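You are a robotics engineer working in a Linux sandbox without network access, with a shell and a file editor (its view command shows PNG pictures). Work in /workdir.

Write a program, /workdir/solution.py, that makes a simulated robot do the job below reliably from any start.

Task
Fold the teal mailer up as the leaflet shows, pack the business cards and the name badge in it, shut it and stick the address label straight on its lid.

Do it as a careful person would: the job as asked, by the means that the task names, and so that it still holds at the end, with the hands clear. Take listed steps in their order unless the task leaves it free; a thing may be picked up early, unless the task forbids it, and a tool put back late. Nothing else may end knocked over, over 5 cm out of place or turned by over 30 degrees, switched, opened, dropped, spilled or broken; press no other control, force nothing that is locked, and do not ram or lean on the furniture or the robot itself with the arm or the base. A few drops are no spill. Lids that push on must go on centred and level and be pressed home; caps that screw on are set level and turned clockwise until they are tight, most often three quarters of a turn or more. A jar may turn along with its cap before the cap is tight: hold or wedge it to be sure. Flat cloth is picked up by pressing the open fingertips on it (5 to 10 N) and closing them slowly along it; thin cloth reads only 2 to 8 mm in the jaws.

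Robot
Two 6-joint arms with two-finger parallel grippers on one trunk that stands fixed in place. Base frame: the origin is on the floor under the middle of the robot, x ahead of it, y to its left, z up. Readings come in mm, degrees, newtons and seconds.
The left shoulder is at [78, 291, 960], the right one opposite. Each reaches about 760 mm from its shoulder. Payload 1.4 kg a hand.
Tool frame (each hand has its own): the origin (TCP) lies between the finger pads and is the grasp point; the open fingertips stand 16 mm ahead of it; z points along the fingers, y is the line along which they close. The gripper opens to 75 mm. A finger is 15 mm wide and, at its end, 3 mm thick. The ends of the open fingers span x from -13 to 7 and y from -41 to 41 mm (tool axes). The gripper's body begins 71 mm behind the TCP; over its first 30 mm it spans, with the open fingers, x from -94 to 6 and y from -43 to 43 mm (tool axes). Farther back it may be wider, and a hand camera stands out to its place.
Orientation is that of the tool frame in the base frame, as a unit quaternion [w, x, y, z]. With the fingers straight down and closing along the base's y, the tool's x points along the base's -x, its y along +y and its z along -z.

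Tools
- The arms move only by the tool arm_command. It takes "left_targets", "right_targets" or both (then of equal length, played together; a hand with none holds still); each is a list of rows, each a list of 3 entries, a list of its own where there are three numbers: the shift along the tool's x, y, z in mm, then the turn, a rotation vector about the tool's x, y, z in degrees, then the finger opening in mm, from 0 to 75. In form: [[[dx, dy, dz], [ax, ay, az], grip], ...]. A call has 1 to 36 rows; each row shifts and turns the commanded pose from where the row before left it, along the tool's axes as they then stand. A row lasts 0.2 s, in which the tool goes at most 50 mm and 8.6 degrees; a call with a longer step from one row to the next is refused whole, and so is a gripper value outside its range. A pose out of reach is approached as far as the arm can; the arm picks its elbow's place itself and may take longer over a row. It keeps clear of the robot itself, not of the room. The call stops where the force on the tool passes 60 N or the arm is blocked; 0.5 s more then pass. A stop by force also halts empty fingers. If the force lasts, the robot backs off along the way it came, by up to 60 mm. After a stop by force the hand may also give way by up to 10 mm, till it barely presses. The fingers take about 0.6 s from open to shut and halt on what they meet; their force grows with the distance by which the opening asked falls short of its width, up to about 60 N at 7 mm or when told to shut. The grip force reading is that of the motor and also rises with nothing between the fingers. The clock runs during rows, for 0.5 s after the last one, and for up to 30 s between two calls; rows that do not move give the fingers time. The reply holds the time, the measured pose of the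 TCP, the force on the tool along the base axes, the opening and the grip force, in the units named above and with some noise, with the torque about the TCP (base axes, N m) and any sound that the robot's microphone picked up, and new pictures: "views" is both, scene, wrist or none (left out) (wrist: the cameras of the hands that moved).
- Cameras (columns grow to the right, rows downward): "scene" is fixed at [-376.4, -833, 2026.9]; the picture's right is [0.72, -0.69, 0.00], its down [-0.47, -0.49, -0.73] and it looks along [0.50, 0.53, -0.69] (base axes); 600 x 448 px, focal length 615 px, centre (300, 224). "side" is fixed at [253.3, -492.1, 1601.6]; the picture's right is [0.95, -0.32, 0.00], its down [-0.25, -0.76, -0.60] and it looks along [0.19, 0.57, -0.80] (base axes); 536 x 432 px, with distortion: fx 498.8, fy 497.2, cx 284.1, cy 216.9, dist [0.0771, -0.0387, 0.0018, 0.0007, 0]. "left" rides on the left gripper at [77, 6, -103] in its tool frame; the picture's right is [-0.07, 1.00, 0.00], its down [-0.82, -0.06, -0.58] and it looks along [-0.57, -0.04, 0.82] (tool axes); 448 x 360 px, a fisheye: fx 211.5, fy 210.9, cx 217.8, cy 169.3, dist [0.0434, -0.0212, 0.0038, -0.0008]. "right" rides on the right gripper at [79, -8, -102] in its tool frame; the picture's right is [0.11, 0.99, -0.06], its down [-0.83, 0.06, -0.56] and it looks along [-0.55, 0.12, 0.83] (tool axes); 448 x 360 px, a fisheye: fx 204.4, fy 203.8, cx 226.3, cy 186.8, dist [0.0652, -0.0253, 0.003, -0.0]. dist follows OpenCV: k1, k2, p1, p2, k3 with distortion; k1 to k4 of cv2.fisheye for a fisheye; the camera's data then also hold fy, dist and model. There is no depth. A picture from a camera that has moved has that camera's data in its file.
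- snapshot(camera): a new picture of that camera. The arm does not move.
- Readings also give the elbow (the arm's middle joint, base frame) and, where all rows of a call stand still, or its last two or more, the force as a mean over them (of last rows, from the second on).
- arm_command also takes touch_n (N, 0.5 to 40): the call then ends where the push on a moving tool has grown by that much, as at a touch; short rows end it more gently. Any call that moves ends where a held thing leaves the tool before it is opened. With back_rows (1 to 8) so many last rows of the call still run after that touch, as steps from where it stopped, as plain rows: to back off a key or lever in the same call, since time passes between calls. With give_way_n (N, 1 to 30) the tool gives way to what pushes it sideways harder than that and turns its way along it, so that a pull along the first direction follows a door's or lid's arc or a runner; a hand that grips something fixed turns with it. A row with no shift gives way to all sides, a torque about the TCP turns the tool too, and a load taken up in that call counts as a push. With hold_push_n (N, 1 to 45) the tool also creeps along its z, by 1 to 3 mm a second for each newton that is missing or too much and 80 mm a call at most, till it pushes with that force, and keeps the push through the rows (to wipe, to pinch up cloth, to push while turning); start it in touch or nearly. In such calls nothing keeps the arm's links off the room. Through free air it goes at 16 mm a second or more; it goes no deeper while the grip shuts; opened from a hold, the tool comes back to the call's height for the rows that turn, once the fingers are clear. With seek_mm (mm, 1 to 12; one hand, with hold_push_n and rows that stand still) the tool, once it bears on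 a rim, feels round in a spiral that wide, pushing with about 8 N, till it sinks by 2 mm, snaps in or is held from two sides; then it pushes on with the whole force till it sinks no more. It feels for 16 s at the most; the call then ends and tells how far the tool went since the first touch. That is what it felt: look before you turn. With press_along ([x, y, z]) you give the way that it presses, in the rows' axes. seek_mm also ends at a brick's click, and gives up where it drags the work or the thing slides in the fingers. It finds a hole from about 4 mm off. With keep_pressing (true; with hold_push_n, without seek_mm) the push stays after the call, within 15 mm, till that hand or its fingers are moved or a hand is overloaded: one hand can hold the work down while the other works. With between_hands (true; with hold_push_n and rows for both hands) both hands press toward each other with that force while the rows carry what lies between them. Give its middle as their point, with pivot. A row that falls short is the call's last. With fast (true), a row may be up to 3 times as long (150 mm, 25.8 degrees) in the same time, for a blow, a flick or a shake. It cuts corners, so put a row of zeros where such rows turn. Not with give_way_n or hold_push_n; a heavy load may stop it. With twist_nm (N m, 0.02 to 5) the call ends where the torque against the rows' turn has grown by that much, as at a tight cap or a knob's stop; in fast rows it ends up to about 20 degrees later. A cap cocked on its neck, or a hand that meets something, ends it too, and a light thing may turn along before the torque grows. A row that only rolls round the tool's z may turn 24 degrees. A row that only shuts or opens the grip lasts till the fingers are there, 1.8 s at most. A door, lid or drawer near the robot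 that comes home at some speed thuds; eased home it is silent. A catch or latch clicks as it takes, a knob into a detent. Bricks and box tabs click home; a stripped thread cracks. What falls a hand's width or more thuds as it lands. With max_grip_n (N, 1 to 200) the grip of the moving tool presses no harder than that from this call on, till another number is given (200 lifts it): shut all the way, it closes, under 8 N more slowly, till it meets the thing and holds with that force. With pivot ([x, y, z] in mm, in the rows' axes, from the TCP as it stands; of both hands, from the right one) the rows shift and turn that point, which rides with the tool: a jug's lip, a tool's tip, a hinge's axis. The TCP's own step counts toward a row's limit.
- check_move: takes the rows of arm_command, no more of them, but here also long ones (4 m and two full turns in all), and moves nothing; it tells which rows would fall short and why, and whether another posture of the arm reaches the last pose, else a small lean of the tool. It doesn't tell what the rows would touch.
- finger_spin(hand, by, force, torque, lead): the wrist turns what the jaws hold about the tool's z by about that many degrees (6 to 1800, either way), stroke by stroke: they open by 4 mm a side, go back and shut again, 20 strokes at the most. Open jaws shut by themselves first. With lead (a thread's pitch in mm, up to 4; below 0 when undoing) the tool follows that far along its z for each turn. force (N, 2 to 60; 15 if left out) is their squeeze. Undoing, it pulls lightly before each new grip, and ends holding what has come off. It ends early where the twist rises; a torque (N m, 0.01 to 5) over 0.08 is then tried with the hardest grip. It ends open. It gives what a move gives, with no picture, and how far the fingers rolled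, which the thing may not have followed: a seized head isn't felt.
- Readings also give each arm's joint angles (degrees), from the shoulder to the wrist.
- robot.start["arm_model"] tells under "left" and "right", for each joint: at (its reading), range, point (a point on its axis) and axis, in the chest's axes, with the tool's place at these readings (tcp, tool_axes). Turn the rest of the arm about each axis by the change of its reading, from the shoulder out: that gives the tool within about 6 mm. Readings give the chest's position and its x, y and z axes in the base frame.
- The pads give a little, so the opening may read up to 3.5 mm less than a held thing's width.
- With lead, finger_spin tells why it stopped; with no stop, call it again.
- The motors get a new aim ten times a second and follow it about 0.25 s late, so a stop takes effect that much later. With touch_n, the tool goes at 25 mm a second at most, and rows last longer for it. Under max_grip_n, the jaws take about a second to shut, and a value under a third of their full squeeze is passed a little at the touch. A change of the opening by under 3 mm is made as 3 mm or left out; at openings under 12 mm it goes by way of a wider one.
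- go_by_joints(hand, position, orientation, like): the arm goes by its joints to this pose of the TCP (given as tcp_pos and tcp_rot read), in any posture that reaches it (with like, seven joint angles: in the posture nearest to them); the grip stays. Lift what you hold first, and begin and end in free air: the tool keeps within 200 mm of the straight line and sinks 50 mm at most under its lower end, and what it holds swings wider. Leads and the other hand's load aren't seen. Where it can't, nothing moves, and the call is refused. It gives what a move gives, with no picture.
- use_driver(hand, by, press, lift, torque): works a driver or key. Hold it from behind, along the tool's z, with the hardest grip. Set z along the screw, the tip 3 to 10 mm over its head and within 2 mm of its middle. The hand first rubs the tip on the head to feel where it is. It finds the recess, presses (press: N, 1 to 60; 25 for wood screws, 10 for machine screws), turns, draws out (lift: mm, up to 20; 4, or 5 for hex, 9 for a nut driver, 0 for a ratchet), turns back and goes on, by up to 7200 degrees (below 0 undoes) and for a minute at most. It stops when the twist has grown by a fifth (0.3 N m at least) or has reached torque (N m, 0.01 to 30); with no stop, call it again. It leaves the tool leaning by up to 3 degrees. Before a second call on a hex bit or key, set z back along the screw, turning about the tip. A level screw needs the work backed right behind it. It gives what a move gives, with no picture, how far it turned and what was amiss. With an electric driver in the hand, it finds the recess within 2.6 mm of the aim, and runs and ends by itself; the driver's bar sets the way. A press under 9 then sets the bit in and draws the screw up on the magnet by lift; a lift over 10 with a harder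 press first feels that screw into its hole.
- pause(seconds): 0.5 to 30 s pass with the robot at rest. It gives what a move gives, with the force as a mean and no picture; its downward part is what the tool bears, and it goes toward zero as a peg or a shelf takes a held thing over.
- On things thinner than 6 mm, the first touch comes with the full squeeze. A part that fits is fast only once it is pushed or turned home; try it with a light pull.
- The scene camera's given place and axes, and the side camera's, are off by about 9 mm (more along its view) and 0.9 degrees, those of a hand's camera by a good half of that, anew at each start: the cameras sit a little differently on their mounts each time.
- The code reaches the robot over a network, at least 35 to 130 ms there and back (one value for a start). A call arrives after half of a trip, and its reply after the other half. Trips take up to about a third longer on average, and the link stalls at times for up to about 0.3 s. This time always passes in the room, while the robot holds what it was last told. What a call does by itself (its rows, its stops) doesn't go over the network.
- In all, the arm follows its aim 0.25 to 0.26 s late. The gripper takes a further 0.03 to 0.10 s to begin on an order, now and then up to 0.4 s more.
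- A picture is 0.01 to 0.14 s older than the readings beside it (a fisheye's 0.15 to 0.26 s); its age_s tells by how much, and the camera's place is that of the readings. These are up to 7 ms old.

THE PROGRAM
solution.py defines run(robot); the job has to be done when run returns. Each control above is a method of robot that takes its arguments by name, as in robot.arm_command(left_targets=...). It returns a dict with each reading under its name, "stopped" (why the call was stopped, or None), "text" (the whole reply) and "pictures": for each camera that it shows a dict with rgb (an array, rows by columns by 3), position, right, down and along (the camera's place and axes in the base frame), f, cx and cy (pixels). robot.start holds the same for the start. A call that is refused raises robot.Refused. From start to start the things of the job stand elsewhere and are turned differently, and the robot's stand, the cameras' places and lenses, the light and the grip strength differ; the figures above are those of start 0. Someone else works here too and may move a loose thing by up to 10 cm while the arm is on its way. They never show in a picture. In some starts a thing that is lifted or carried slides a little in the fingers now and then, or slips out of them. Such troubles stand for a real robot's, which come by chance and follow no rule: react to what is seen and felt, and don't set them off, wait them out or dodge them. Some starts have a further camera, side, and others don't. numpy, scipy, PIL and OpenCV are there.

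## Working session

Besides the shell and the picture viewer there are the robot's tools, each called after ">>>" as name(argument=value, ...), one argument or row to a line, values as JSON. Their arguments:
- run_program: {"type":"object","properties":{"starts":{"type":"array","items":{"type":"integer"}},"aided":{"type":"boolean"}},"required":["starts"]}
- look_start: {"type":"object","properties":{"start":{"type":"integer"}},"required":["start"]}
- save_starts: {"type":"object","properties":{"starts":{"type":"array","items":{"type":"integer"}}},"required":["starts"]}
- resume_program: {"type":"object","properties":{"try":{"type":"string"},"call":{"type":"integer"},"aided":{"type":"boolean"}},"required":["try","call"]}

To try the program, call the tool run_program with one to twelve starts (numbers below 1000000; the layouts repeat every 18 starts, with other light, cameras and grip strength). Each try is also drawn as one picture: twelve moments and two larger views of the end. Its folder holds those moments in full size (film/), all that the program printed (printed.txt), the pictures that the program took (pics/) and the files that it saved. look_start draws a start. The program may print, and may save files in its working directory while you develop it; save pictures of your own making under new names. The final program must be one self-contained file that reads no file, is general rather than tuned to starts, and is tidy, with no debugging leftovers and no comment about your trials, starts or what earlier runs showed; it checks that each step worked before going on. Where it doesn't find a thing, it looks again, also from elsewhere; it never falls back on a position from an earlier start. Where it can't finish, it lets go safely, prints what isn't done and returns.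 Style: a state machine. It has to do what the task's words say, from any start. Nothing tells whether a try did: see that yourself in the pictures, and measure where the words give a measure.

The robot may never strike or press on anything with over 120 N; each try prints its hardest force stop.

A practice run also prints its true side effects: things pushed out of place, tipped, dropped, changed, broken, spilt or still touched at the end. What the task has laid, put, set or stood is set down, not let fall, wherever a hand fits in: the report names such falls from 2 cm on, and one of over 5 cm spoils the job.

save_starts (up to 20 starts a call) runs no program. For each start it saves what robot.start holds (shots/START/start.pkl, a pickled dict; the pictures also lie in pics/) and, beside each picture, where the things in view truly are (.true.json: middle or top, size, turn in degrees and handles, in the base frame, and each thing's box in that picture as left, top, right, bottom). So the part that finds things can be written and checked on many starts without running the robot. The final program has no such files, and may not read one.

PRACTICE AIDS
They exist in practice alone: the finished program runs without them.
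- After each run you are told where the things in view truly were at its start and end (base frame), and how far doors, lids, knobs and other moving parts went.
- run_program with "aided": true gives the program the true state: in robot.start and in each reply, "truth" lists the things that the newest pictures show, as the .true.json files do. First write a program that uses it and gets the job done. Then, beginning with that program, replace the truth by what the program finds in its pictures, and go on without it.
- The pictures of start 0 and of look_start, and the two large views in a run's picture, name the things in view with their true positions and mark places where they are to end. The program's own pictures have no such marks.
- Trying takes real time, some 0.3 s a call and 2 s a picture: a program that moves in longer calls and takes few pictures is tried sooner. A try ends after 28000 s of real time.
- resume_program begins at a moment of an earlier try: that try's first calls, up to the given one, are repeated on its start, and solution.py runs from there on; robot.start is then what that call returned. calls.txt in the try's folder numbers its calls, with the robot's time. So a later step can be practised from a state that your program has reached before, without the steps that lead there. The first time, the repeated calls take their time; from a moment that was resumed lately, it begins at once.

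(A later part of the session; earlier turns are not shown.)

```bash
cd /workdir/s && cat 80_job.py
```

```text
# ---------------------------------------------------------------------------- the state machine

SITES = np.array(list(itertools.product(np.arange(335, 486, 15.0), np.arange(-240, 241, 24.0), np.arange(-114, -65, 8.0))))
OVERHANG = 21           # of the front wall over the bench's edge, for the first fold
LABEL_SEATS = shift(15, 0, WALL + CARD) @ turn(Z, np.array([90, -90]))
LABEL_SAG = 6           # degrees by which it hangs from the jaws
CLEARING_TILTS, PACKING_TILTS, OVER_WALL = (20, 30, 10, 0, 38, -10, 45), (36, 32, 40), 68
HOLDING_GRIP = {CARDS: 10, BADGE: 4}       # newtons
STATES = ('survey', 'lay_out_blank', 'fold_front', 'fold_back', 'fold_ears', 'fold_sides', 'pack',
          'fold_wings', 'fold_flap', 'shut', 'take_label', 'stick_label', 'press_label', 'inspect')
PATIENCE = dict.fromkeys(STATES, 14) | {'lay_out_blank': 30, 'pack': 20}       # visits that a state may have


def cheapest(options):
    return min(options, key=lambda option: option[0])


class Job:
    """Each state is a method that does a part of the job, or sees it done, and names the next state."""

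    def __init__(self, robot):
        self.bench = Bench()
        self.hands = Hands(robot, self.bench)
        self.eyes, self.worker = Eyes(self.hands), Worker(self.hands)
        self.slider = Slider(self.worker)
        self.state, self.visits, self.shaken = 'survey', Counter(), False
        self.peaks, self.locked = {}, set()
        self.label_grip = self.label_home = None

    @property
    def mailer(self):
        return self.bench.mailer

    def run(self):
        while self.state != 'done':
            self.visits[self.state] += 1
            if self.visits[self.state] > PATIENCE[self.state]:
                self.give_up()
                return
            self.advance()

    def advance(self):
        try:
            if self.shaken:
                self.recover()
            self.state = getattr(self, self.state)()
        except Setback as setback:
            print(f'{self.state}: {setback}')
            self.shaken = True

    def recover(self):
        """Frees the hands after a setback and looks at the mailer anew."""
        self.free_hands()
        if self.mailer:
            self.eyes.watch(PANEL)
        if self.hands[RIGHT].load:
            self.lay_aside(self.swept_by(self.mailer.pose[None]))
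        self.shaken = False

    def give_up(self):
        print('Not done:', ', '.join(STATES[STATES.index(self.state):]).replace('_', ' '))
        for step in (self.recover, self.return_label, lambda: self.hands.park(LEFT), lambda: self.hands.park(RIGHT)):
            try:
                step()
            except Setback as setback:
                print(f'letting go: {setback}')

    def free_hands(self):
        if self.hands[RIGHT].has_lost_item():
            item, self.hands[RIGHT].load = self.hands[RIGHT].held(), None
            self.eyes.note(item._replace(pose=shift(*place(item.pose)[:2], self.bench.height + item.size[Z])))
        for hand in sorted(HANDS, key=lambda hand: -place(self.hands[hand].pose)[Z]):
            if self.hands[hand].load is None:
                self.worker.withdraw(hand)
                self.hands[hand].squeeze = FULL_GRIP
            if self.hands[hand].adrift:
                self.hands.realign(hand)

    # ---- choosing where to work

    def loose_items(self):
        return [self.bench.things[name] for name in ITEMS if name not in self.bench.packed]

    def site_costs(self, sites):
        """How poor these places are for the mailer as it is, whatever is to be done there."""
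        points = carry(sites, self.mailer.moved(np.eye(4)).edges()[0][::5])
        gaps = self.bench.distance(points, (MAILER,) + ITEMS).min(1)
        crowding = sum(distance_to_block(points, *item.block()).min(1) < 15 for item in self.loose_items())
        return 3 * np.maximum(15 - gaps, 0) + 8 * crowding

    def best_site(self, scripts, sites, fits_here, leans=LEANS):
        """The best pose for the mailer (None: where it is) and the best of the scripts to play there."""
        x, y = place(sites)[:, X], place(sites)[:, Y]
        costs = self.site_costs(sites)
        liking = 0.06 * np.abs(x - 395) + 0.025 * np.abs(y) + 0.12 * np.abs(yaw_of(sites) + 90 - 0.6 * atan(y, x))
        order = np.argsort(costs + liking)
        costs += (30 if 20 < self.mailer['back'] < 50 else 10) + 0.5 * liking
        options = []
        for rank, script in enumerate(scripts if fits_here else []):
            options.append((self.worker.judge_at_mailer(script, self.mailer.pose, leans)[0] + 2 * rank, None, rank))
        for few in [order[:90:2]] + np.array_split(order, len(order) // 90 + 1):
            for rank, script in enumerate(scripts):
                totals = costs[few] + self.worker.judge_at_mailer(script, sites[few], leans)[0] + 2 * rank
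                options.append((totals.min(), sites[few[totals.argmin()]], rank))
            total, site, choice = cheapest(options)
            if total < costs.min() + 15:
                break
        LOG('site', choice, site is not None and (place(site), yaw_of(site)), total, [int(o[0]) for o in options if o[1] is None], len(options))
        return site, choice

    def bring_mailer(self, scripts, leans=LEANS, overhang=-10):
        """Takes the mailer to where one of the scripts can be played, and tells which."""
        def jutting(poses):
            return -self.bench.inset(carry(poses, [(x, -HALF_DEPTH, 0) for x in (-HALF_WIDTH, HALF_WIDTH)])).min(-1)

        sites = shift(SITES[:, 0], SITES[:, 1], place(self.mailer.pose)[Z]) @ turn(Z, SITES[:, 2])
        site, choice = self.best_site(scripts, sites[jutting(sites) < overhang], jutting(self.mailer.pose) < overhang + 10, leans)
        if site is not None:
            self.carry_mailer(site)
        return choice

    def work_on_mailer(self, scripts, later=(), leans=LEANS):
        return self.perform(scripts[self.bring_mailer([script + list(later) for script in scripts], leans)], later, leans=leans)

    def perform(self, script, later=(), path=None, leans=LEANS):
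        """Makes room for a script and for the mailer's path, and plays the script; gives the hands' leans."""
        frame = self.mailer.pose
        leans = self.worker.judge_at_mailer(script + list(later), frame, leans)[1]
        sweeps = self.worker.sweeps(script, frame, leans)
        self.make_room(np.vstack(list(sweeps.values()) + ([] if path is None else [self.swept_by(path)])))
        for hand in sweeps:
            self.hands.make_way(hand, frame @ key_ways(script, hand)[0])
        LOG('leans', leans)
        self.worker.play(script, frame, leans)
        return leans

    def swept_by(self, path):
        points = carry(path, self.mailer.moved(np.eye(4)).edges()[0][::4]).reshape(-1, 3)
        return np.c_[points, np.full(len(points), 4)]

    def easiest(self, scripts):
        return min(scripts, key=lambda script: self.worker.judge_at_mailer(script, self.mailer.pose)[0])

    def carry_mailer(self, site):
        here = self.mailer.pose
        script = self.easiest([carry_script(hand, self.mailer, inv(here) @ site) for hand in HANDS])
        self.perform(script, path=blend(here, site, np.linspace(0, 1, 8)))
        self.bench.mailer = self.mailer.moved(site)
        self.eyes.watch()

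    def make_room(self, spheres):
        """Sets aside the items that lie in the way of these spheres (x, y, z, radius)."""
        for name in [item.name for item in self.loose_items()]:
            if (distance_to_block(spheres[:, :3], *self.bench.things[name].block()) - spheres[:, 3]).min() < 10:
                self.set_aside(name, spheres)

    # ---- handling the items

    def grip_costs(self, item, poses, tilts):
        """The grips (half turn, tilt) with these tilts, and how hard each is with the item at each of these poses."""
        grips = list(itertools.product((0, 180), tilts))
        ignoring = (item.name, MAILER) if self.mailer['front'] < 20 else (item.name,)
        return grips, np.array([tilts.index(tilt) + self.worker.judge(pick_script(RIGHT, item, on_item(item, half_turn, tilt)), poses, ignoring)[0]
                                for half_turn, tilt in grips])

    def pick_up(self, item, tilts):
        """Picks an item up, if a grip with one of these tilts is in reach; tells whether one was."""
        grips, costs = self.grip_costs(item, item.pose, tilts)
        half_turn, tilt = grips[costs.argmin()]
        LOG('easiest', half_turn, tilt, costs.min())
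        if costs.min() > 20:
            return False
        arm, (hover, lower) = self.hands[RIGHT], pick_script(RIGHT, item, on_item(item, half_turn, tilt))
        self.worker.play([hover], item.pose)
        if not self.eyes.still_there(item.name, RIGHT):
            raise Setback(f'the {item.name} moved')
        self.worker.play([lower], item.pose)
        self.hands.grasp(RIGHT, item.size[Y], HOLDING_GRIP[item.name])
        arm.load = item._replace(pose=inv(on_item(item, 0, tilt)))
        del self.bench.things[item.name]
        self.hands.follow(RIGHT, [Way(shift(0, 0, 45) @ arm.aim.pose, arm.aim.grip)])
        return True

    def put_down(self, seat, depth):
        arm = self.hands[RIGHT]
        *lower, leave = put_script(RIGHT, arm.aim.grip, inv(arm.load.pose), depth)
        self.worker.play(lower, seat)
        self.eyes.note(arm.load._replace(pose=seat))
        arm.load = None
        self.worker.play([leave], seat)
        arm.squeeze = FULL_GRIP

    def best_rake(self, item):
        """The cost, script and frame of the best way to draw an item to where it can be gripped."""
        headings = np.arange(0, 360, 10.0)
        frames, options = rake_frames(item, headings), []
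        for length in (50, 100):
            paths = shift(*(-np.linspace(0.4 * length, length + 15, 5)[:, None] * frames[:, None, :3, 0]).T) @ item.pose
            outline = np.vstack([item._replace(pose=np.eye(4)).corners()[1::2], np.zeros(3)])
            points = carry(paths, outline)
            room = np.minimum(self.bench.distance(points, (item.name,)), self.bench.inset(points) - 15).min((0, 2))
            ends = shift(*-length * frames[:, :3, 0].T) @ item.pose
            costs = (3 * np.maximum(8 - room, 0) + 0.4 * np.minimum(self.grip_costs(item, ends, CLEARING_TILTS)[1].min(0), 60)
                     + 0.1 * np.maximum(norm((place(ends) - SHOULDER[RIGHT])[:, :2], axis=1) - 480, 0) + 3 * np.abs(sin(2 * headings)))
            for tilt, roll in itertools.product(range(0, 61, 5), (0, 90, -90, 180)):
                script = rake_script(RIGHT, length, tilt, roll)
                totals = costs + self.worker.judge(script, frames, (item.name,))[0] + abs(tilt - 10) / 8
                options.append((totals.min(), script, frames[totals.argmin()]))
        return cheapest(options)

    def set_aside(self, name, spheres):
        """Lays an item where it is easy to pick up and clear of these spheres."""
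        self.hands.park(LEFT)
        for _ in range(5):
            item = self.eyes.find(name, RIGHT)
            if self.pick_up(item, CLEARING_TILTS):
                self.lay_aside(spheres)
                return
            neighbours = [other.name for other in self.loose_items() if other.name != name and apart(other.pose, item.pose)[0] < 200]
            cost, script, frame = self.best_rake(item)
            LOG('rake', cost, place(item.pose), yaw_of(frame), place(script[1].ways[-1].pose)[X])
            if cost > 25 and neighbours and self.pick_up(self.eyes.find(neighbours[0], RIGHT), CLEARING_TILTS):
                self.lay_aside(np.vstack([spheres, np.r_[place(item.pose), 150]]))
            elif cost < 90:
                self.worker.play(script, frame)
                self.eyes.note(item._replace(pose=shift(*place(self.hands[RIGHT].pose - frame)[:2], 0) @ item.pose))
            else:
                break
        raise Setback(f'the {name} cannot be picked up')

    def lay_aside(self, spheres):
        item = self.hands[RIGHT].load
        spots = level_points(np.arange(260, 640, 15.0), np.arange(-620, 60, 15.0), self.bench.height + item.size[Z]).reshape(-1, 3)
        out = (spots - SHOULDER[RIGHT]) * [1, 1, 0]
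        seats = shift(*spots.T) @ turn(Z, atan(out[:, Y], out[:, X]))
        corners = carry(seats, item._replace(pose=np.eye(4)).corners()[1::2])
        low = spheres[spheres[:, Z] - spheres[:, 3] < self.bench.height + 40]
        room = np.min([self.bench.distance(corners).min(1), self.bench.distance(spots) - 25, self.bench.inset(corners).min(1) + 15,
                       [(distance_to_block(low[:, :3], seat, item.size / 2) - low[:, 3]).min() for seat in seats]], 0)
        costs = (0.03 * np.maximum(55 - room, 0) ** 2 + 0.04 * np.abs(norm(out, axis=1) - 430) + 0.04 * np.abs(spots[:, Y] + 440)
                 + self.worker.judge(put_script(RIGHT, item.size[Y], inv(item.pose), 35), seats, ())[0])
        LOG('aside', item.name, spots[costs.argmin()], costs.min(), room[costs.argmin()])
        self.put_down(seats[costs.argmin()], 35)

    def is_inside(self, item):
        return (np.abs(place(inv(self.mailer.pose) @ item.pose)[:2]) < (HALF_WIDTH, HALF_DEPTH)).all()

    def return_label(self):
        if self.hands[LEFT].load:
            self.worker.play(sum(lay_script(LEFT, *self.label_grip), []), self.label_home)
            self.hands[LEFT].load = None

    def lock_side(self, hand, leans):
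        """Levers on a rolled side wall till its tabs click, and lets it go."""
        arm, clicks = self.hands[hand], self.hands.clicks
        for _ in range(4):
            self.worker.play([squeeze_step(hand, min(arm.width + 3.5, 20))], self.mailer.pose, leans)
            if arm.width < 6.8:
                break
        for step in lever_steps(hand):
            home = self.hands.clicks >= clicks + 2
            self.worker.play([step], self.mailer.pose, leans)
            if home or apart(arm.pose, arm.aim.pose)[0] > 90:
                break
        self.hands.wait(6)
        slid = place(arm.pose - self.mailer.pose @ astride_side(hand, 98, 29, 0))
        self.bench.mailer = self.mailer.moved(shift(*slid[:2], 0) @ self.mailer.pose)
        self.hands.let_go(hand, 18)
        self.worker.play(leave_side(hand, arm.width), self.mailer.pose, leans)

    def next_peak(self, crease, usual, wanted, most):
        """How far to overbend a crease: as usual at first, then by what the last bend fell short."""
        if crease in self.peaks and self.mailer[crease] > wanted - 30:
            usual = max(usual, self.peaks[crease] + (wanted - self.mailer[crease]) / SPRING)
        self.peaks[crease] = min(usual, most)
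        return self.peaks[crease]

    # ---- the states

    def survey(self):
        self.eyes.survey()
        return 'lay_out_blank'

    def lay_out_blank(self):
        """Slides the blank till its front wall juts out over the bench's edge, and makes the first fold."""
        def overhangs(poses):
            return -self.bench.inset(carry(poses, [(x, -HALF_DEPTH - WALL, 0) for x in (-50, 50)]))

        if self.mailer['front'] > 50:
            return 'fold_front'
        facing_edge = turn(Z, yaw_of(self.bench.corner) - 90)
        sites = shift(400, np.arange(-260, 261, 10.0), place(self.mailer.pose)[Z]) @ facing_edge
        sites = sites @ shift(0, overhangs(sites).mean(1) - OVERHANG, 0)
        scripts = [first_fold_script(hand, self.mailer, tilt) for tilt in (30, 26, 22, 19) for hand in HANDS]
        here = overhangs(self.mailer.pose)
        ready = here.min() > 14 or (self.mailer['front'] > 30 and abs(wrap(yaw_of(self.mailer.pose) + 90)) < 40)
        site, choice = self.best_site(scripts, sites, ready, LEANS[:3])
        if site is None:
            self.perform(scripts[choice], leans=LEANS[:3])
            self.eyes.watch(['front'])
        else:
            short = max(OVERHANG - here.min(), 0) * (apart(site, self.mailer.pose)[0] < 30 and here.min() > 0)
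            path = self.slider.path(site @ shift(0, -short, 0))
            self.make_room(self.swept_by(path) + [0, 0, 0, 10])
            self.slider.slide(path)
            self.eyes.watch()
        return 'lay_out_blank'

    def fold_front(self):
        if self.mailer['front'] > 84 or self.peaks.get('front') == 165:
            return 'fold_back'
        peak = self.next_peak('front', 149, 89, 165)
        self.work_on_mailer([front_script(hand, self.mailer, peak) for hand in HANDS])
        self.eyes.watch(['front'])
        return 'fold_front'

    def fold_back(self):
        if self.mailer['back'] > 87 or (self.mailer['back'] > 75 and self.peaks.get('back') == 165):
            return 'fold_ears'
        if self.mailer['back'] < 28:
            scripts = [lift_lid_script(hand, self.mailer) for hand in (RIGHT, LEFT)]
            sequels = [back_script(hand, self.mailer.folded({'back': 40}), 152) for hand in (RIGHT, LEFT)]
            self.perform(scripts[self.bring_mailer([script + sequel for script, sequel in zip(scripts, sequels)])])
        else:
            peak = self.next_peak('back', 152, 92, 165)
            self.work_on_mailer([back_script(hand, self.mailer, peak) for hand in (RIGHT, LEFT)])
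        self.eyes.watch(['back', 'lid', 'front'])
        return 'fold_back'

    def fold_ears(self):
        for hand in HANDS:
            peaks = {end: self.next_peak(f'{hand} {end} ear', usual, 93, 162) for end, usual in (('back', 154), ('front', 144))
                     if hand not in self.locked and self.mailer[f'{hand} {end} ear'] < 84}
            if peaks:
                self.work_on_mailer([ears_script(hand, self.mailer, peaks)])
                self.eyes.watch([f'{hand} back ear', f'{hand} front ear'])
                return 'fold_ears'
        self.eyes.fixed.update(name for name in PANEL if name.endswith('ear'))
        return 'fold_sides'

    def fold_sides(self):
        if not self.locked and self.mailer['back'] < 83.5 and self.visits['fold_sides'] % 2:
            self.work_on_mailer([back_script(hand, self.mailer) for hand in (RIGHT, LEFT)])
            self.eyes.watch(['back'])
            return 'fold_sides'
        for hand in (RIGHT, LEFT):
            if hand not in self.locked:
                clicks = self.hands.clicks
                script = straddle_side(hand) if self.mailer[f'{hand} outer'] > 73 else side_script(hand, self.mailer)
                self.lock_side(hand, self.work_on_mailer([script], lever_steps(hand)[:3], LEANS[:3]))
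                self.eyes.watch([f'{hand} {part}' for part in ('outer', 'top', 'inner')])
                if self.hands.clicks > clicks and self.mailer[f'{hand} outer'] > 73:
                    self.locked.add(hand)
                    self.eyes.fixed.update(locked_side(hand))
                    self.bench.mailer = self.mailer.folded(locked_side(hand))
                return 'fold_sides'
        return 'pack'

    def pack(self):
        for item in self.loose_items():
            seat = seat_in_mailer(item)
            self.bring_mailer([put_script(RIGHT, item.size[Y], on_item(item, 0, PACKING_TILTS[0]), OVER_WALL, seat)], NO_LEAN)
            self.hands.park(LEFT)
            item = self.eyes.find(item.name, RIGHT)
            if self.is_inside(item):
                self.bench.packed[item.name] = item._replace(pose=inv(self.mailer.pose) @ item.pose)
                del self.bench.things[item.name]
            elif self.pick_up(item, PACKING_TILTS):
                self.eyes.watch()
                self.hands.park(LEFT)
                self.put_down(self.mailer.pose @ seat, OVER_WALL)
                self.eyes.watch()
            else:
                self.set_aside(item.name, self.swept_by(self.mailer.pose[None]) + [0, 0, 0, 15 * self.visits['pack']])
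            return 'pack'
        return 'fold_wings'

    def fold_wings(self):
        for hand in HANDS:
            if self.mailer[f'{hand} wing'] < 92:
                self.work_on_mailer([wing_script(hand, self.mailer, self.next_peak(f'{hand} wing', 174, 98, 195))])
                self.eyes.watch([f'{hand} wing'])
                return 'fold_wings'
        return 'fold_flap'

    def fold_flap(self):
        if self.mailer['flap'] > 45:
            return 'shut'
        self.work_on_mailer([flap_script(hand, self.mailer, 110) for hand in HANDS])
        self.eyes.watch(['flap'])
        return 'fold_flap'

    def shut(self):
        if self.mailer['lid'] > 70:
            return 'take_label'
        scripts = [shut_script(hand, self.mailer) for hand in (RIGHT, LEFT)]
        self.perform(scripts[self.bring_mailer(scripts, NO_LEAN, overhang=4)], leans=NO_LEAN)
        self.eyes.watch(['lid', 'flap'])
        return 'shut'

    def lay_strains(self, grip, sites):
        """How hard it is to lay the label with this grip, from the front and from the back."""
        return self.worker.judge(sum(lay_script(LEFT, *grip), []), sites[..., None, :, :] @ LABEL_SEATS, (MAILER,))[0]

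    def take_label(self):
        """Peels the label off; where it could not be laid then, the box is first pushed farther out."""
        self.hands.park(RIGHT)
        label = self.eyes.find(LABEL, LEFT)
        pushes = np.array([0, 25, 40, 55, 70, 85, 100])
        sites = self.mailer.pose @ shift(0, pushes, 0)
        pinning = self.worker.judge(sum(pin_steps(RIGHT, LABEL_SEATS[0]), []), sites, (MAILER,))[0]
        site_costs, options = pinning + (pushes > 0) * (14 + 0.1 * pushes + self.site_costs(sites)), []
        for swing, side in itertools.product(range(-75, 76, 15), (1, -1)):
            costs = self.lay_strains((swing, side), sites).min(1) + site_costs + 0.25 * abs(swing)
            for pitch in range(30, 56, 5):
                peel = peel_script(LEFT, swing, pitch, side)
                strain = self.worker.judge(peel, label.pose, (LABEL,))[0] + 0.4 * (pitch - 30)
                options.append((costs.min() + strain, pushes[costs.argmin()], peel, swing, side))
        cost, push, peel, swing, side = cheapest(options)
        LOG('label', cost, push, swing, side, self.lay_strains((swing, side), self.mailer.pose), self.worker.judge(peel, label.pose, (LABEL,))[0])
        if push:
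            self.perform(self.easiest([push_script(hand, push) for hand in HANDS]), leans=LEANS[:3])
            self.bench.mailer = self.mailer.moved(self.mailer.pose @ shift(0, push, 0))
            self.eyes.watch()
            return 'take_label'
        self.worker.play(peel, label.pose)
        if self.eyes.still_there(LABEL, LEFT):
            raise Setback('the label has stayed on the feeder')
        self.hands[LEFT].load = label._replace(pose=inv(on_label(-27, 0, swing, -LABEL_SAG, side)))
        self.label_grip, self.label_home = (swing, side), self.bench.things.pop(LABEL).pose
        return 'stick_label'

    def stick_label(self):
        if self.hands[LEFT].load is None:
            return 'press_label'
        seat = LABEL_SEATS[self.lay_strains(self.label_grip, self.mailer.pose).argmin()]
        hover, lay, leave = lay_script(LEFT, *self.label_grip)
        self.worker.play(hover, self.mailer.pose @ seat)
        self.eyes.watch()
        frame = self.mailer.pose @ seat @ inv(self.eyes.slip_of_label(LEFT))
        self.worker.play(hover + lay, frame)
        self.eyes.note(Thing(STUCK_LABEL, self.mailer.pose @ seat, 1.0))
        self.hands[LEFT].load = None
        pin, unpin = pin_steps(RIGHT, seat)
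        self.worker.play(pin, self.mailer.pose)
        self.worker.play(leave, frame)
        self.worker.play(unpin, self.mailer.pose)
        return 'press_label'

    def press_label(self):
        self.hands.park(LEFT)
        seat = inv(self.mailer.pose) @ self.eyes.find(STUCK_LABEL, RIGHT).pose
        spots = carry(seat, [(-5, 0, 0), (-28, -16, 0), (-28, 16, 0), (28, 16, 0), (28, -16, 0)])
        self.perform(self.easiest([[press_step(hand, x, y, 5) for x, y, _ in spots] for hand in (RIGHT, LEFT)]))
        return 'inspect'

    def inspect(self):
        label = self.eyes.find(STUCK_LABEL, RIGHT)
        self.eyes.watch(['lid'])
        if self.mailer['lid'] < 80:
            print('Not done: the lid has come open.')
        askew = wrap(yaw_of(label.pose) - yaw_of(self.mailer.pose), 90)
        LOG('askew', askew, place(inv(self.mailer.pose) @ label.pose))
        if abs(askew) > 8:
            print(f'Not done: the label sits {abs(askew):.0f} degrees askew.')
        return 'done'


def run(robot):
    Job(robot).run()
```

```bash
cd /workdir/s && cat 70_moves.py
```

```text
# ------------------------------------------------------------------- moves in the mailer's frame

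Step = namedtuple('Step', 'hand ways routed width rest folds firm steer', defaults=(False, None, 0, {}, False, 0))
Step.__doc__ = """Part of a script. routed: the first waypoint is reached on a planned way. width: the
opening that has to be read after it. rest: seconds to wait then. folds: the creases' new angles.
firm: the hand pushes on till it has really reached the last waypoint. steer: the force that the
hand may add to keep to every waypoint."""
ONE_WALL, DOUBLE_WALL = (0.4, 5.0), (3.0, 16.0)
SPRING = 0.6            # the part of a bend that stays in a crease
FIRST_PEAK = 118        # as far as a wrist can twist the front wall
SET_TIME = 12           # how long a crease is held overbent


def tip(x, y, z, along, camera=(0, -1, 0)):
    """A fingertip pose, by its place, the way the fingers point and the side the camera is on."""
    return shift(x, y, z) @ facing(along, camera)


def down(newtons):
    return 0, 0, -newtons


def leaning(hand, x, y, z, lean):
    """A pose with the jaws closing along y and the hand leaning out to its own side."""
    return tip(x, y, z, (-SIDE[hand] * lean, 0, -1), (SIDE[hand], 0, 0))


def hold_down(hand, x, y, opening, force, tilt=0.0):
    """Steps that press the card to the bench, and that leave it; with a tilt the hand leans to the front."""
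    high, low, on = (shift(SIDE[hand] * x, y, z) @ turn(X, tilt) @ leaning(hand, 0, 0, 0, 0.8) for z in (70, 9, 1))
    return ([Step(hand, [Way(high, opening), Way(low, opening, speed=20), Way(on, opening), Way(on, opening, force)], True)],
            [Step(hand, [Way(on, opening), Way(high, opening, speed=20)])])


def pinch(hand, pose, opening=34, distance=60):
    return [Step(hand, [Way(pose @ shift(0, 0, -distance), opening), Way(pose, opening)] + [Way(pose)] * 4, True, ONE_WALL)]


def unpinch(hand, pose, opening=26, distance=60):
    return [Step(hand, [Way(pose)] + [Way(pose, opening)] * 3 + [Way(pose @ shift(0, 0, -distance), opening, speed=18)])]


def on_front_wall(hand, angle):
    return shift(0, -HALF_DEPTH, 0) @ turn(X, 90 - angle) @ leaning(hand, SIDE[hand] * 52, 0, 32, 0.75)


def carry_script(hand, mailer, move):
    """Takes the mailer by its front wall and sets it down so much farther on."""
    hold, raised = on_front_wall(hand, mailer['front']), shift(0, 0, 5)
    return pinch(hand, hold) + [Step(hand, [Way(raised @ hold), Way(raised @ move @ hold)], width=ONE_WALL)] + unpinch(hand, move @ hold)


def first_fold_script(hand, mailer, tilt):
    """One open finger's flat lifts the jutting edge of the front wall; then the jaws shut on it and twist it on."""
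    def at(angle, opening=0.0, push=0.0, out=0.0, above=0.0):
        edge = place(shift(SIDE[hand] * 36, -HALF_DEPTH - out, above) @ turn(X, -angle) @ shift(0, -WALL, 0))
        depth = np.interp(angle, (62, 78), (min(WIDE_OPEN * sin(tilt) - 4, 25), 24))
        slope = np.interp(angle + 2 * above, (0, 78, 180), (tilt, 12, -90))
        return Way(shift(*edge) @ turn(X, slope) @ leaning(hand, 0, opening / 2, -depth, 0.35), opening, (0, push, 0), 12 if out else 6)

    hold, leave = hold_down(OTHER[hand], 0, 40, 52, (0, -2.5, -22))
    start, rest = np.clip(mailer['front'], 0, 60), 66
    lift = [at(a, np.interp(a, (20, 78), (WIDE_OPEN, 20)), np.interp(a, (12, 45, 78), (6, 3.5, 2.3))) for a in np.linspace(start, 78, 8)]
    return (hold + [Step(hand, [at(start, lift[0].grip, 0, *away) for away in ((14, 42), (14, 18), (8, 0))] + lift[:1] + lift
                         + [at(78, 10, 2)] * 2 + [at(78)] * 3, True, ONE_WALL)]
            + leave + [Step(OTHER[hand], [Way(leaning(OTHER[hand], -SIDE[hand] * 120, 0, 110, 0.8), 44, speed=24)]),
                       Step(hand, [at(angle) for angle in np.linspace(78, FIRST_PEAK, 5)], width=ONE_WALL, rest=SET_TIME),
                       Step(hand, [at(angle) for angle in np.linspace(FIRST_PEAK, 78, 4)], folds={'front': rest})] + unpinch(hand, at(78).pose))


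def front_script(hand, mailer, peak):
    """A fingertip bends the front wall over, while the other hand holds the blank in line with it."""
    def at(angle, above=0.0):
        wall = shift(SIDE[hand] * 26, -HALF_DEPTH, above) @ turn(X, -angle)
        return Way(tip(*place(wall @ shift(0, -42, -4)), (-SIDE[hand] * 0.55, 0.3, -1), (SIDE[hand], 0, 0)), 0,
                   np.interp(angle, (75, 118, 150), (0, 2.6, 3.2)) * wall[:3, 2], 10)

    hold, leave = hold_down(OTHER[hand], 0, 75, 60, (0, -1.5, -22))
    start = mailer['front'] - 28
    return hold + [Step(hand, [at(start, 55)] + [at(a) for a in np.linspace(start, peak, 10)], True, rest=SET_TIME, firm=True),
                   Step(hand, [at(a) for a in np.linspace(peak, 58, 6)] + [at(58, 50)], folds={'front': SPRING * peak})] + leave


def under_flap(hand, angle, x=60, above=0.0, radius=188):
    s, ahead = SIDE[hand], np.interp(angle, (13, 40, 60, 90), (0.32, 0.45, 0.45, 0.1))
    return tip(s * x, HALF_DEPTH + radius * cos(angle) + 8 * sin(min(angle, 90)), radius * sin(angle) - 20 * max(cos(angle), 0) + above,
               (-s * 0.7, ahead, -np.interp(angle, (8, 20, 28, 52), (0.6, 0.15, 0.25, 0.6))), (-s * ahead, -0.7, 0))


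def lift_lid_script(hand, mailer):
    """The other hand tips the blank up by its front wall, so that this one gets under the flap and raises the lid."""
    other, s = OTHER[hand], SIDE[hand]
    wall = on_front_wall(other, mailer['front'])
    tipped = shift(-s * 220, 0, 3) @ turn(Y, -s * 8.5) @ shift(s * 220, 0, 0) @ wall
    hold, leave = hold_down(other, 30, 8, 0, (0, 1, -15), 16)
    return (pinch(other, wall)
            + [Step(hand, [Way(under_flap(hand, 8, 122, 70)), Way(under_flap(hand, 8, 122, -3))], True),
               Step(other, [Way(tipped, speed=9)], width=ONE_WALL),
               Step(hand, [Way(under_flap(hand, 8, 60, -3)), Way(under_flap(hand, 13, 48), speed=9)]),
               Step(other, [Way(wall, speed=9)])]
            + unpinch(other, wall) + hold
            + [Step(hand, [Way(under_flap(hand, a, 52), speed=16) for a in (20, 28, 40, 52, 70, 86, 102)], rest=SET_TIME),
               Step(hand, [Way(under_flap(hand, a), speed=20) for a in (80, 60, 38)] + [Way(under_flap(hand, 38, 135))], folds={'back': 46})]
            + leave)


def back_script(hand, mailer, peak=None):
    """A fingertip tips the lid forward; with a peak it then slides down to the back wall and bends that over."""
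    def at(angle, radius=188, push=0.0, x=60):
        return Way(under_flap(hand, angle, x, 0, radius), 0, (0, -min(push, 0.8), -push), 20 - 2 * push)

    hold, leave = hold_down(OTHER[hand], 192, 0, 60, down(14))
    start = mailer['back'] + 0.7 * mailer['lid'] - 12
    tipping = [at(start, x=135)] + [at(a) for a in np.linspace(start, 104, 7)]
    away = [at(80), at(65), at(65, x=135)]
    if peak is None:
        return hold + [Step(hand, tipping + away, True, folds={'back': 88})] + leave
    bending = [at(120, 188, 0.4), at(136, 188, 0.6), at(137, 125, 1.2), at(141, 88, 2.4), at(peak, 76, 4)]
    return hold + [Step(hand, tipping + bending, True, rest=SET_TIME, firm=True),
                   Step(hand, [at(138, 85, 1.2), at(120, 110, 0.4), at(100, 150)] + away, folds={'back': SPRING * peak, 'lid': 5, 'front': 74})] + leave


# By the ear's angle: how the fingers point inward and backward, their roll, and the fingertip's height.
EAR_SWEEP = {'front': np.array([(60, 0.8, 0.75, 0, 12), (132, 0.8, 0.35, 0, 12)]),
             'back': np.array([(30, 0.9, 0.1, 0, 12), (60, 0.9, 0.75, 0, 13), (82, 0.95, 1.3, 18, 15), (105, 0.95, 1.3, 18, 15),
                               (135, 0.45, 1.15, 0, 12)])}


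def ear_steps(hand, end, start, peak):
    """A fingertip sweeps an ear round its crease, low down where the card is stiffest."""
    s, k = SIDE[hand], {'front': -1, 'back': 1}[end]

    def at(angle, out=0.0, above=0.0):
        inward, backward, roll, z = (np.interp(angle, EAR_SWEEP[end][:, 0], column) for column in EAR_SWEEP[end].T[1:])
        radius = np.interp(angle, (100, 132), (38, 42))
        return Way(tip(s * (98.4 + radius * cos(angle) + out), k * (HALF_DEPTH - radius * sin(angle)), z + above, (-s * inward, backward, -1))
                   @ turn(Z, s * roll), speed=10)

    first = start - 36
    return [Step(hand, [at(first, 60, 22), at(first, 35)] + [at(a) for a in np.linspace(first, peak, 8)], True, rest=SET_TIME),
            Step(hand, [at(a) for a in np.linspace(peak, 55, 4)] + [at(55, 60, 22)], folds={f'{hand} {end} ear': 90})]


def ears_script(hand, mailer, peaks):
    other = OTHER[hand]
    wall, upright = on_front_wall(other, mailer['front']), on_front_wall(other, 88)
    steps = pinch(other, wall) + [Step(other, [Way(upright, force=down(5))])]
    for end, peak in peaks.items():
        steps += ear_steps(hand, end, mailer[f'{hand} {end} ear'], peak)
    return steps + unpinch(other, wall)


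def astride_side(hand, x, z, lean):
    """A pose with the jaws closing across a side wall, leaning out by so many degrees."""
    return tip(SIDE[hand] * x, 0, z, (-SIDE[hand] * sin(lean), np.interp(lean, (45, 63), (0.84, 0.4)), -cos(lean)))


def side_script(hand, mailer):
    """Gets under a side panel, stands it up and rolls its inner half down over the ears."""
    other, s = OTHER[hand], SIDE[hand]
    wall, upright = on_front_wall(other, mailer['front']), on_front_wall(other, 89)

    def outer_tip_at(x, z, lean, opening):
        return Way(astride_side(hand, x - opening / 2 * cos(lean), z + opening / 2 * sin(lean), lean), opening)

    def under(angle, out=0.0):
        return outer_tip_at(103 + out + radius * cos(angle), radius * sin(angle), np.interp(angle, (40, 75), (63, 50)), gape)

    def fork(lean, opening, z, inward, downward):
        return [outer_tip_at(102, z, lean, opening)._replace(force=(-s * inward, 0, -downward), speed=8)] * 3

    curled = mailer[f'{hand} top'] + mailer[f'{hand} inner'] > 40
    steps, start, (radius, gape) = pinch(other, wall), 40, (44, 54) if curled else (95, 0)
    if mailer[f'{hand} outer'] < 35:
        edge, roll = (HALF_WIDTH, 19) if mailer[f'{other} outer'] > 45 else (220, 13)
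        rolled = shift(-s * edge, 0, 0) @ turn(Y, -s * roll) @ shift(s * edge, 0, 0)
        steps += [Step(hand, [Way(astride_side(hand, 246, 64, 63))], True),
                  Step(other, [Way(upright), Way(rolled @ on_front_wall(other, 76), speed=7)], width=ONE_WALL),
                  Step(hand, [under(start)])]
    else:
        start = mailer[f'{hand} outer'] - 18
        steps += [Step(hand, [under(start, 55), under(start)], True)]
    return steps + [
        Step(other, [Way(upright, speed=6), Way(upright, force=down(9))], width=ONE_WALL),
        Step(hand, [under(a) for a in np.linspace(start, 90, 5)] + fork(50, 50, 45, 0.5, 0) + fork(25, 50, 45, 0.5, 0.8) + fork(5, 48, 40, 0.3, 1.3)
             + fork(0, 38, 28, 0.3, 1.3) + fork(0, 25, 29, 0, 0.6), folds={f'{hand} outer': 90, f'{hand} top': 87, f'{hand} inner': 93})
    ] + unpinch(other, upright) + [Step(other, [Way(leaning(other, -s * 170, -60, 120, 0.75), 26, speed=24)])]


def squeeze_step(hand, opening):
    pose = astride_side(hand, 98, 29, 2)
    return Step(hand, [Way(pose, opening, speed=8)] * 3 + [Way(pose)] * 5, width=DOUBLE_WALL)


def lever_steps(hand):
    """The jaws lean on the doubled side wall more and more, which shears its tabs into their slots."""
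    return [Step(hand, [Way(astride_side(hand, 98 + 1.1 * lean, 29, -lean), 0, down(min(0.55 * lean, 15)), 8)])
            for lean in (13, 20, 26, 31, 35, 39, 43, 47)]


def leave_side(hand, opening):
    return [Step(hand, [Way(astride_side(hand, 98, 34, 0), opening), Way(shift(0, -22, 0) @ astride_side(hand, 98, 90, 0), opening, speed=18)])]


def straddle_side(hand):
    return [Step(hand, leave_side(hand, 32)[0].ways[::-1], True)]


def on_lid(hand, x, beyond, lean, lid=-3.0, twist=0.0):
    """A pinch on the raised lid, so far beyond the flap's crease."""
    crease = shift(SIDE[hand] * x, HALF_DEPTH + 1, WALL) @ turn(X, lid) @ shift(0, 0, LID_DEPTH)
    return crease @ turn(X, twist) @ leaning(hand, 0, 0, beyond, lean)


def wing_script(hand, mailer, peak):
    """One hand steadies the lid while the other's fingertip sweeps a wing round."""
    other, s = OTHER[hand], SIDE[hand]
    lid = mailer['back'] + mailer['lid'] - 90

    def at(angle, radius=36.0):
        heading = 17 + 0.4 * max(0, angle - 40)
        return Way(tip(s * (LID_HALF_WIDTH + radius * cos(angle)), 61 - radius * sin(angle), 120,
                       (-s * cos(heading), sin(heading), -0.4)), speed=10)

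    first = mailer[f'{hand} wing'] - 45
    clear, hold = on_lid(other, 120, 36, 1.2, lid), on_lid(other, 55, -14, 1.2, lid)
    return [Step(other, [Way(clear, 45), Way(hold, 45)] + [Way(hold)] * 4 + [Way(on_lid(other, 55, -14, 1.2), force=down(3))], True, ONE_WALL),
            Step(hand, [Way(shift(s * 55, 0, 0) @ at(first, 42).pose), at(first, 42)] + [at(a) for a in np.linspace(first + 20, peak, 9)],
                 True, rest=SET_TIME),
            Step(hand, [at(150), at(120, 42), at(85, 50), at(60, 90)], folds={f'{hand} wing': 97}),
            Step(other, [Way(hold)] + [Way(hold, 45)] * 3 + [Way(clear, 45, speed=18)])]


def flap_script(hand, mailer, peak):
    """One hand pinches the tuck flap and twists it forward, while the other holds the box."""
    def at(twist, lid=mailer['back'] + mailer['lid'] - 90):
        return on_lid(hand, 20, 18, 1.0, lid, twist)

    other, start, rest = OTHER[hand], mailer['flap'], SPRING * peak
    wall = on_front_wall(other, 90)
    bend = [Way(at(twist, np.interp(twist, (0, 60, 110), (-3, -14, -24))), 0, (0, 0.6, -2), 8) for twist in np.linspace(start, peak, 5)]
    return (pinch(other, wall) + [Step(other, [Way(wall, force=down(9))])] + pinch(hand, at(start), 45, 85)
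            + [Step(hand, bend, width=ONE_WALL, rest=SET_TIME, folds={'flap': rest, 'lid': 0})]
            + unpinch(hand, at(rest, 0), 20, 75) + unpinch(other, wall))


def tuck_stages(lid, flap):
    """The way of tucking in: the lid's angle, the flap's, how far down the flap the finger is, and the hand's tilt.

    A lid that stands stiffly bears a fingertip on the flap's face. One that hangs ajar would give way
    to that, so there the finger's flat draws the flap in by its edge."""
    if lid < 36:
        held = 1.5 * max(lid, 0) + 2
        tilt = 5 + 0.45 * held
        corners = [(lid, flap, 42, tilt), (held, 84, 42, tilt), (held, 114, 38, tilt)]
    else:
        corners = [(lid, flap, 62, np.clip(lid + flap - 100, 3, 20)), (50, max(flap, 72), 65, 13), (49, 92, 65, 17), (47, 115, 64, 20), (49, 116, 42, 27)]
    corners = np.array(corners + [(58, 116, 38, 30), (70, 115, 33, 26), (76, 110, 24, 15), (83, 102, 11, 6)])
    return np.vstack([np.linspace(a, b, 1 + int(norm((b - a) * [1.3, 1, 1, 0]) / 9), endpoint=False)
                      for a, b in zip(corners, corners[1:])] + [corners[-1]])


def shut_script(hand, mailer):
    """One finger bends the flap in and the other steers the lid down, while the other hand backs the box."""
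    hinge = shift(-SIDE[hand] * 20, HALF_DEPTH, WALL)

    def by_flap(lid, flap, radius, tilt, slack=0.0, above=0.0):
        near = (place(turn(X, lid) @ shift(0, 0, LID_DEPTH) @ turn(X, flap) @ shift(0, 1.5, min(radius, FLAP)))
                + place(turn(X, tilt) @ shift(0, 0, min(FLAP - radius, 0))))
        span = (1 - near @ [0, cos(lid), sin(lid)]) / cos(lid - tilt)
        opening = min(span + slack, WIDE_OPEN)
        return Way(hinge @ shift(*near + above * UP) @ turn(X, tilt) @ leaning(hand, 0, (opening - slack * (radius > FLAP)) / 2, 0, 0.3), opening, speed=7)

    def on_top(push, above=0.0):
        return Way(leaning(hand, place(hinge)[X], -36, WALL + above, 0.3), 62, down(push), 7 + above / 6)

    def behind(x, gap, z, push=0.0):
        return Way(tip(-s * x, HALF_DEPTH + 5 + gap, z, (s * 0.9, -0.03, -1)), 0, down(push))

    other, s = OTHER[hand], SIDE[hand]
    stages = tuck_stages(mailer['back'] + mailer['lid'] - 90, mailer['flap'])
    return [Step(other, [behind(150, 30, 50), behind(25, 16, 10), behind(25, 0, 6), behind(25, 0, 0), behind(25, 0, 0, 10)], True),
            Step(hand, [by_flap(*stages[0], 10, above) for above in (40, 2)], True),
            Step(hand, [by_flap(*stage) for stage in stages[1:]], steer=7),
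            Step(hand, [on_top(3), on_top(8)], rest=SET_TIME),
            Step(hand, [on_top(0), on_top(0, 70)], folds={'lid': 88, 'flap': 92}),
            Step(other, [behind(25, 0, 0), behind(25, 16, 12), behind(150, 30, 50)])]


def push_script(hand, distance):
    """The open fingertips push the shut box away by its front wall."""
    def at(y, z, speed=8):
        return Way(tip(0, y - HALF_DEPTH - 19, z, (0, 0.15, -1)), WIDE_OPEN, speed=speed)

    return [Step(hand, [at(-22, 80), at(-12, 40), at(distance, 40), at(distance - 12, 40), at(distance - 30, 85, 18)], True)]


def press_step(hand, x, y, push, z=WALL + 2):
    high, on = (leaning(hand, x, y, z + above, 0.6) for above in (40, 0))
    return Step(hand, [Way(high), Way(on), Way(on, force=down(push)), Way(on), Way(high, speed=20)], True)
```

```bash
cd /workdir/s && cat 74_worker.py 72_handling.py; ls ../runs | tail -30 | tr '\n' ' '
```

```text
# ------------------------------------------------------------------------------ playing scripts

LEANS = np.array([0, -6, 6, -12, 12, -18, 18, -24, 24.0])      # about the line on which the jaws close
NO_LEAN = LEANS[:1]


def key_ways(script, hand):
    """Poses and openings that stand for all of a hand's waypoints."""
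    ways = [way for step in script if step.hand == hand for way in step.ways]
    marks = np.array([(way.pose[:3] * [70, 70, 70, 1]).ravel() for way in ways])
    chosen = [0]
    while (gaps := norm(marks[:, None] - marks[chosen], axis=-1).min(1)).max() > 22:
        chosen.append(gaps.argmax())
    return np.array([ways[k].pose for k in chosen]), np.array([ways[k].grip for k in chosen])


def crossing(script, frames):
    """For each frame, the strain of a gripper coming close to the other arm in a script."""
    latest, gaps = {}, np.inf
    for step in script:
        for way in (step.ways[0], step.ways[len(step.ways) // 2], step.ways[-1]):
            joints = pushing_joints(step.hand, joints_for(step.hand, frames @ way.pose)[0], frames[..., :3, :3] @ way.force)
            centres, radii = body_spheres(step.hand, joints, way.grip, True)
            latest[step.hand] = [(centres[..., part, :], radii[part]) for part in (GRIPPER, BERTH)]
            for (gripper, _), (_, berth) in itertools.permutations(latest.values(), 2):
                gaps = np.minimum(gaps, sphere_gap(gripper, berth))
    return 2 * np.clip(10 - gaps, 0, 10)


class Worker:
    """Judges where a script can be played, and plays it."""

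    def __init__(self, hands):
        self.hands, self.bench = hands, hands.bench

    def strains(self, hand, poses, grips, ignoring, frames=None, blocks=()):
        """For each pose: 0 if it is well in reach and clear of everything, else the more the worse."""
        joints, margin = joints_for(hand, poses)
        centres, radii = body_spheres(hand, joints, grips)
        gaps = (self.bench.distance(centres, ignoring) - radii).min(-1)
        above = np.delete(self.bench.above_top(centres) - radii, TIP_SPHERES, -1).min(-1)
        for block in blocks:
            hand_gaps = distance_to_block(carry(inv(frames), centres), *block) - radii
            gaps = np.minimum(gaps, 7 + np.delete(hand_gaps, TIP_SPHERES, -1).min(-1) / 3)
        return 4 * np.maximum(6 - margin, 0) + 3 * np.maximum(12 - gaps, 0) + 3 * np.maximum(2 - above, 0)

    def judge(self, script, frames, ignoring, leans=NO_LEAN, blocks=()):
        """For each frame, the strain of a script played there, and each hand's best lean."""
        total, best, frames = 0, {}, frames[..., None, :, :]
        for hand in {step.hand for step in script}:
            poses, grips = key_ways(script, hand)
            strains = np.array([self.strains(hand, frames @ poses @ turn(Y, lean), grips, ignoring, frames, blocks).max(-1)
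                                + 0.6 * abs(lean) for lean in leans])
            total, best[hand] = total + strains.min(0), leans[strains.argmin(0)]
        return total, best

    def judge_at_mailer(self, script, sites, leans=LEANS):
        """Judges a script in the mailer's frame; a lid that it leaves standing is in the wrists' way."""
        bent = [PANEL[name] for step in script for name in step.folds]
        standing = MOVED_BY[:, PANEL['lid']] & ~MOVED_BY[:, bent].any(1)
        blocks = list(itertools.compress(self.bench.mailer.moved(np.eye(4)).blocks(), standing))
        strains, best = self.judge(script, sites, (MAILER,) + ITEMS, leans, blocks)
        return strains + crossing(script, sites), best

    def sweeps(self, script, frame, leans):
        """For each hand, the spheres (x, y, z, radius) that cover its arm's way through a script."""
        spheres = {}
        for hand, lean in leans.items():
            poses, grips = key_ways(script, hand)
            centres, radii = body_spheres(hand, joints_for(hand, frame @ poses @ turn(Y, lean))[0], grips)
            spheres[hand] = np.c_[centres.reshape(-1, 3), np.tile(radii, len(poses))]
        return spheres

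    def withdraw(self, hand):
        """Lets go of the mailer, if the hand is at it, and draws the fingers out the way they point."""
        arm = self.hands[hand]
        if self.bench.clearance(*arm.spheres(arm.joints, arm.width)) > 20:
            return
        here, opening = arm.pose, min(arm.width + 22, WIDE_OPEN) if arm.width > arm.aim.grip + 0.3 else arm.width
        poses = shift(*(60 * unit(UP * np.c_[[0.3, 0.8, 2, 6]] - here[:3, 2])).T) @ here
        strains = self.strains(hand, poses, opening, (MAILER,) + ITEMS)
        self.hands.follow(hand, [Way(here, arm.aim.grip)] + [Way(here, opening)] * 3 + [Way(poses[strains.argmin()], opening)])

    def play(self, script, frame, leans=None):
        for step in script:
            lean = turn(Y, leans[step.hand] if leans else 0)
            ways = [way._replace(pose=frame @ way.pose @ lean, force=frame[:3, :3] @ way.force) for way in step.ways]
            if step.routed:
                self.hands.go(step.hand, ways[0].pose, ways[0].grip)
                self.hands.settle(step.hand)
                ways = ways[1:]
            if step.steer:
                self.hands.steer(step.hand, ways, step.steer)
            else:
                self.hands.follow(step.hand, ways)
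            if step.firm:
                self.hands.press_on(step.hand)
            if step.width and not step.width[0] < self.hands[step.hand].width < step.width[1]:
                raise Setback(f'the {step.hand} hand does not hold what it should')
            if step.rest:
                self.hands.wait(step.rest)
            self.bench.mailer = self.bench.mailer.folded(step.folds)


# ----------------------------------------------------------------------- moves in a thing's frame

def on_item(item, half_turn, tilt):
    """A grip across an item's width, with the hand leaning back along its length."""
    return turn(Z, half_turn) @ shift(2, 0, 3 + 7 * abs(sin(tilt)) - item.size[Z]) @ turn(Y, 180 - tilt)


def pick_script(hand, item, hold):
    """Brings the open jaws down round an item."""
    wide = min(item.size[Y] + 22, WIDE_OPEN)
    return [Step(hand, [Way(shift(0, 0, 45) @ hold, wide)], True), Step(hand, [Way(hold, wide, speed=10)] * 2)]


def put_script(hand, grip, hold, depth, seat=np.eye(4)):
    """Brings an item in along its length, so much above its seat, and sets it down."""
    def at(x, z, opening=grip, back=0.0, speed=8):
        return Way(seat @ shift(x, 0, z) @ hold @ shift(0, 0, -back), opening, speed=speed)

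    loose = min(grip + 16, WIDE_OPEN)
    return [Step(hand, [at(-24, depth + 8)], True),
            Step(hand, [at(-3, depth), at(-3, depth / 2), at(0, 2.5), at(0, 2.5)]),
            Step(hand, [at(0, 2.5, loose)] * 4 + [at(0, depth - 15, loose, 25, 12)])]


def seat_in_mailer(item):
    """Where an item's top belongs: against the back wall, clear of where the wings and the flap come down."""
    return shift({CARDS: 34, BADGE: -38}[item.name], HALF_DEPTH - item.size[X] / 2, item.size[Z] + CARD / 2) @ turn(Z, 90)


def rake_frames(item, headings):
    """Frames beyond the item's edges in these directions from its middle, with x pointing away from it."""
    edges = np.minimum(*(item.size[:2, None] / 2 / np.maximum(np.abs([cos(headings), sin(headings)]), 0.01)))
    return item.pose @ turn(Z, headings) @ shift(edges + 8, 0, 0)


def rake_script(hand, length, tilt, roll):
    """The shut fingers bear on an item's edge from beyond it and draw it along."""
    def at(x, z, tilt):
        return shift(x, 0, z) @ turn(Y, 180 - tilt) @ turn(Z, roll)

    after, end = min(tilt, max(tilt - 15, 15)), -length - 12
    return [Step(hand, [Way(at(-10, 35, tilt))], True),
            Step(hand, [Way(at(2, 5, tilt)), Way(at(2, -7, tilt), force=down(1.5)), Way(at(end, -8, after), force=down(1.5), speed=9),
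                        Way(at(end + 5, -6, after)), Way(at(end + 5, 40, after))])]


def on_label(x, z, swing, pitch, side, back=0.0):
    """Jaws round the label's free end; with a swing they come from aside and take a corner."""
    corner = -16 * np.clip(swing / 30, -1, 1)
    return shift(x, corner, z) @ turn(Z, swing) @ tip(-back, 0, 0, (cos(pitch), 0, -sin(pitch)), (0, side, 0))


def peel_script(hand, swing, pitch, side):
    def at(x, z, back=0.0, pitch=pitch):
        return on_label(x, z, swing, pitch, side, back)

    return [Step(hand, [Way(at(-27, 14, 38), 26)], True),
            Step(hand, [Way(at(-27, 2, 24), 24), Way(at(-27, 0), 24, speed=8), Way(at(-27, 0), 24)]),
            Step(hand, [Way(at(-27, 0), 12)] + [Way(at(-27, 0))] * 4
                 + [Way(at(-25, 10), speed=5), Way(at(-21, 25), speed=5), Way(at(-17, 45), speed=5), Way(at(-20, 85), speed=8)])]


def lay_script(hand, swing, side):
    """Rolls the label down from its far end; the other hand pins it while the jaws draw off."""
    def at(x, z, pitch, back=0.0):
        return on_label(x, z, swing, pitch, side, back)

    return ([Step(hand, [Way(at(-19, 75, 30))], True)],
            [Step(hand, [Way(at(-19, 50, 30), speed=8)] + [Way(at(*stage), speed=5) for stage in ((-19, 36, 30), (-24, 20, 25), (-28, 6, 22))])],
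            [Step(hand, [Way(at(-28, 9, 22), 12)] * 4 + [Way(at(-28, 9, 22, 30), 12, speed=5), Way(at(-28, 35, 22, 70), 12)])])


def pin_steps(hand, seat):
    """Steps that hold the label's far half down on the lid, and that leave it."""
    high, on = (leaning(hand, *place(seat @ shift(16, 0, z)), 0.9) for z in (35, 1))
    return [Step(hand, [Way(high), Way(on), Way(on, force=down(6))], True)], [Step(hand, [Way(on), Way(high)])]


104_start3 105_start10 105_start2 105_start5 105_start6 105_start7 105_start8 106_start6 107_start6 108_start6 109_start11 109_start13 109_start15 109_start17 109_start3 109_start4 110_start17 111_start6 112_start11 113_start6 114_start6 115_start17 116_start17 117_start4 118_start6 119_start11 120_start15 121_start17 122_start15 123_start17 
```

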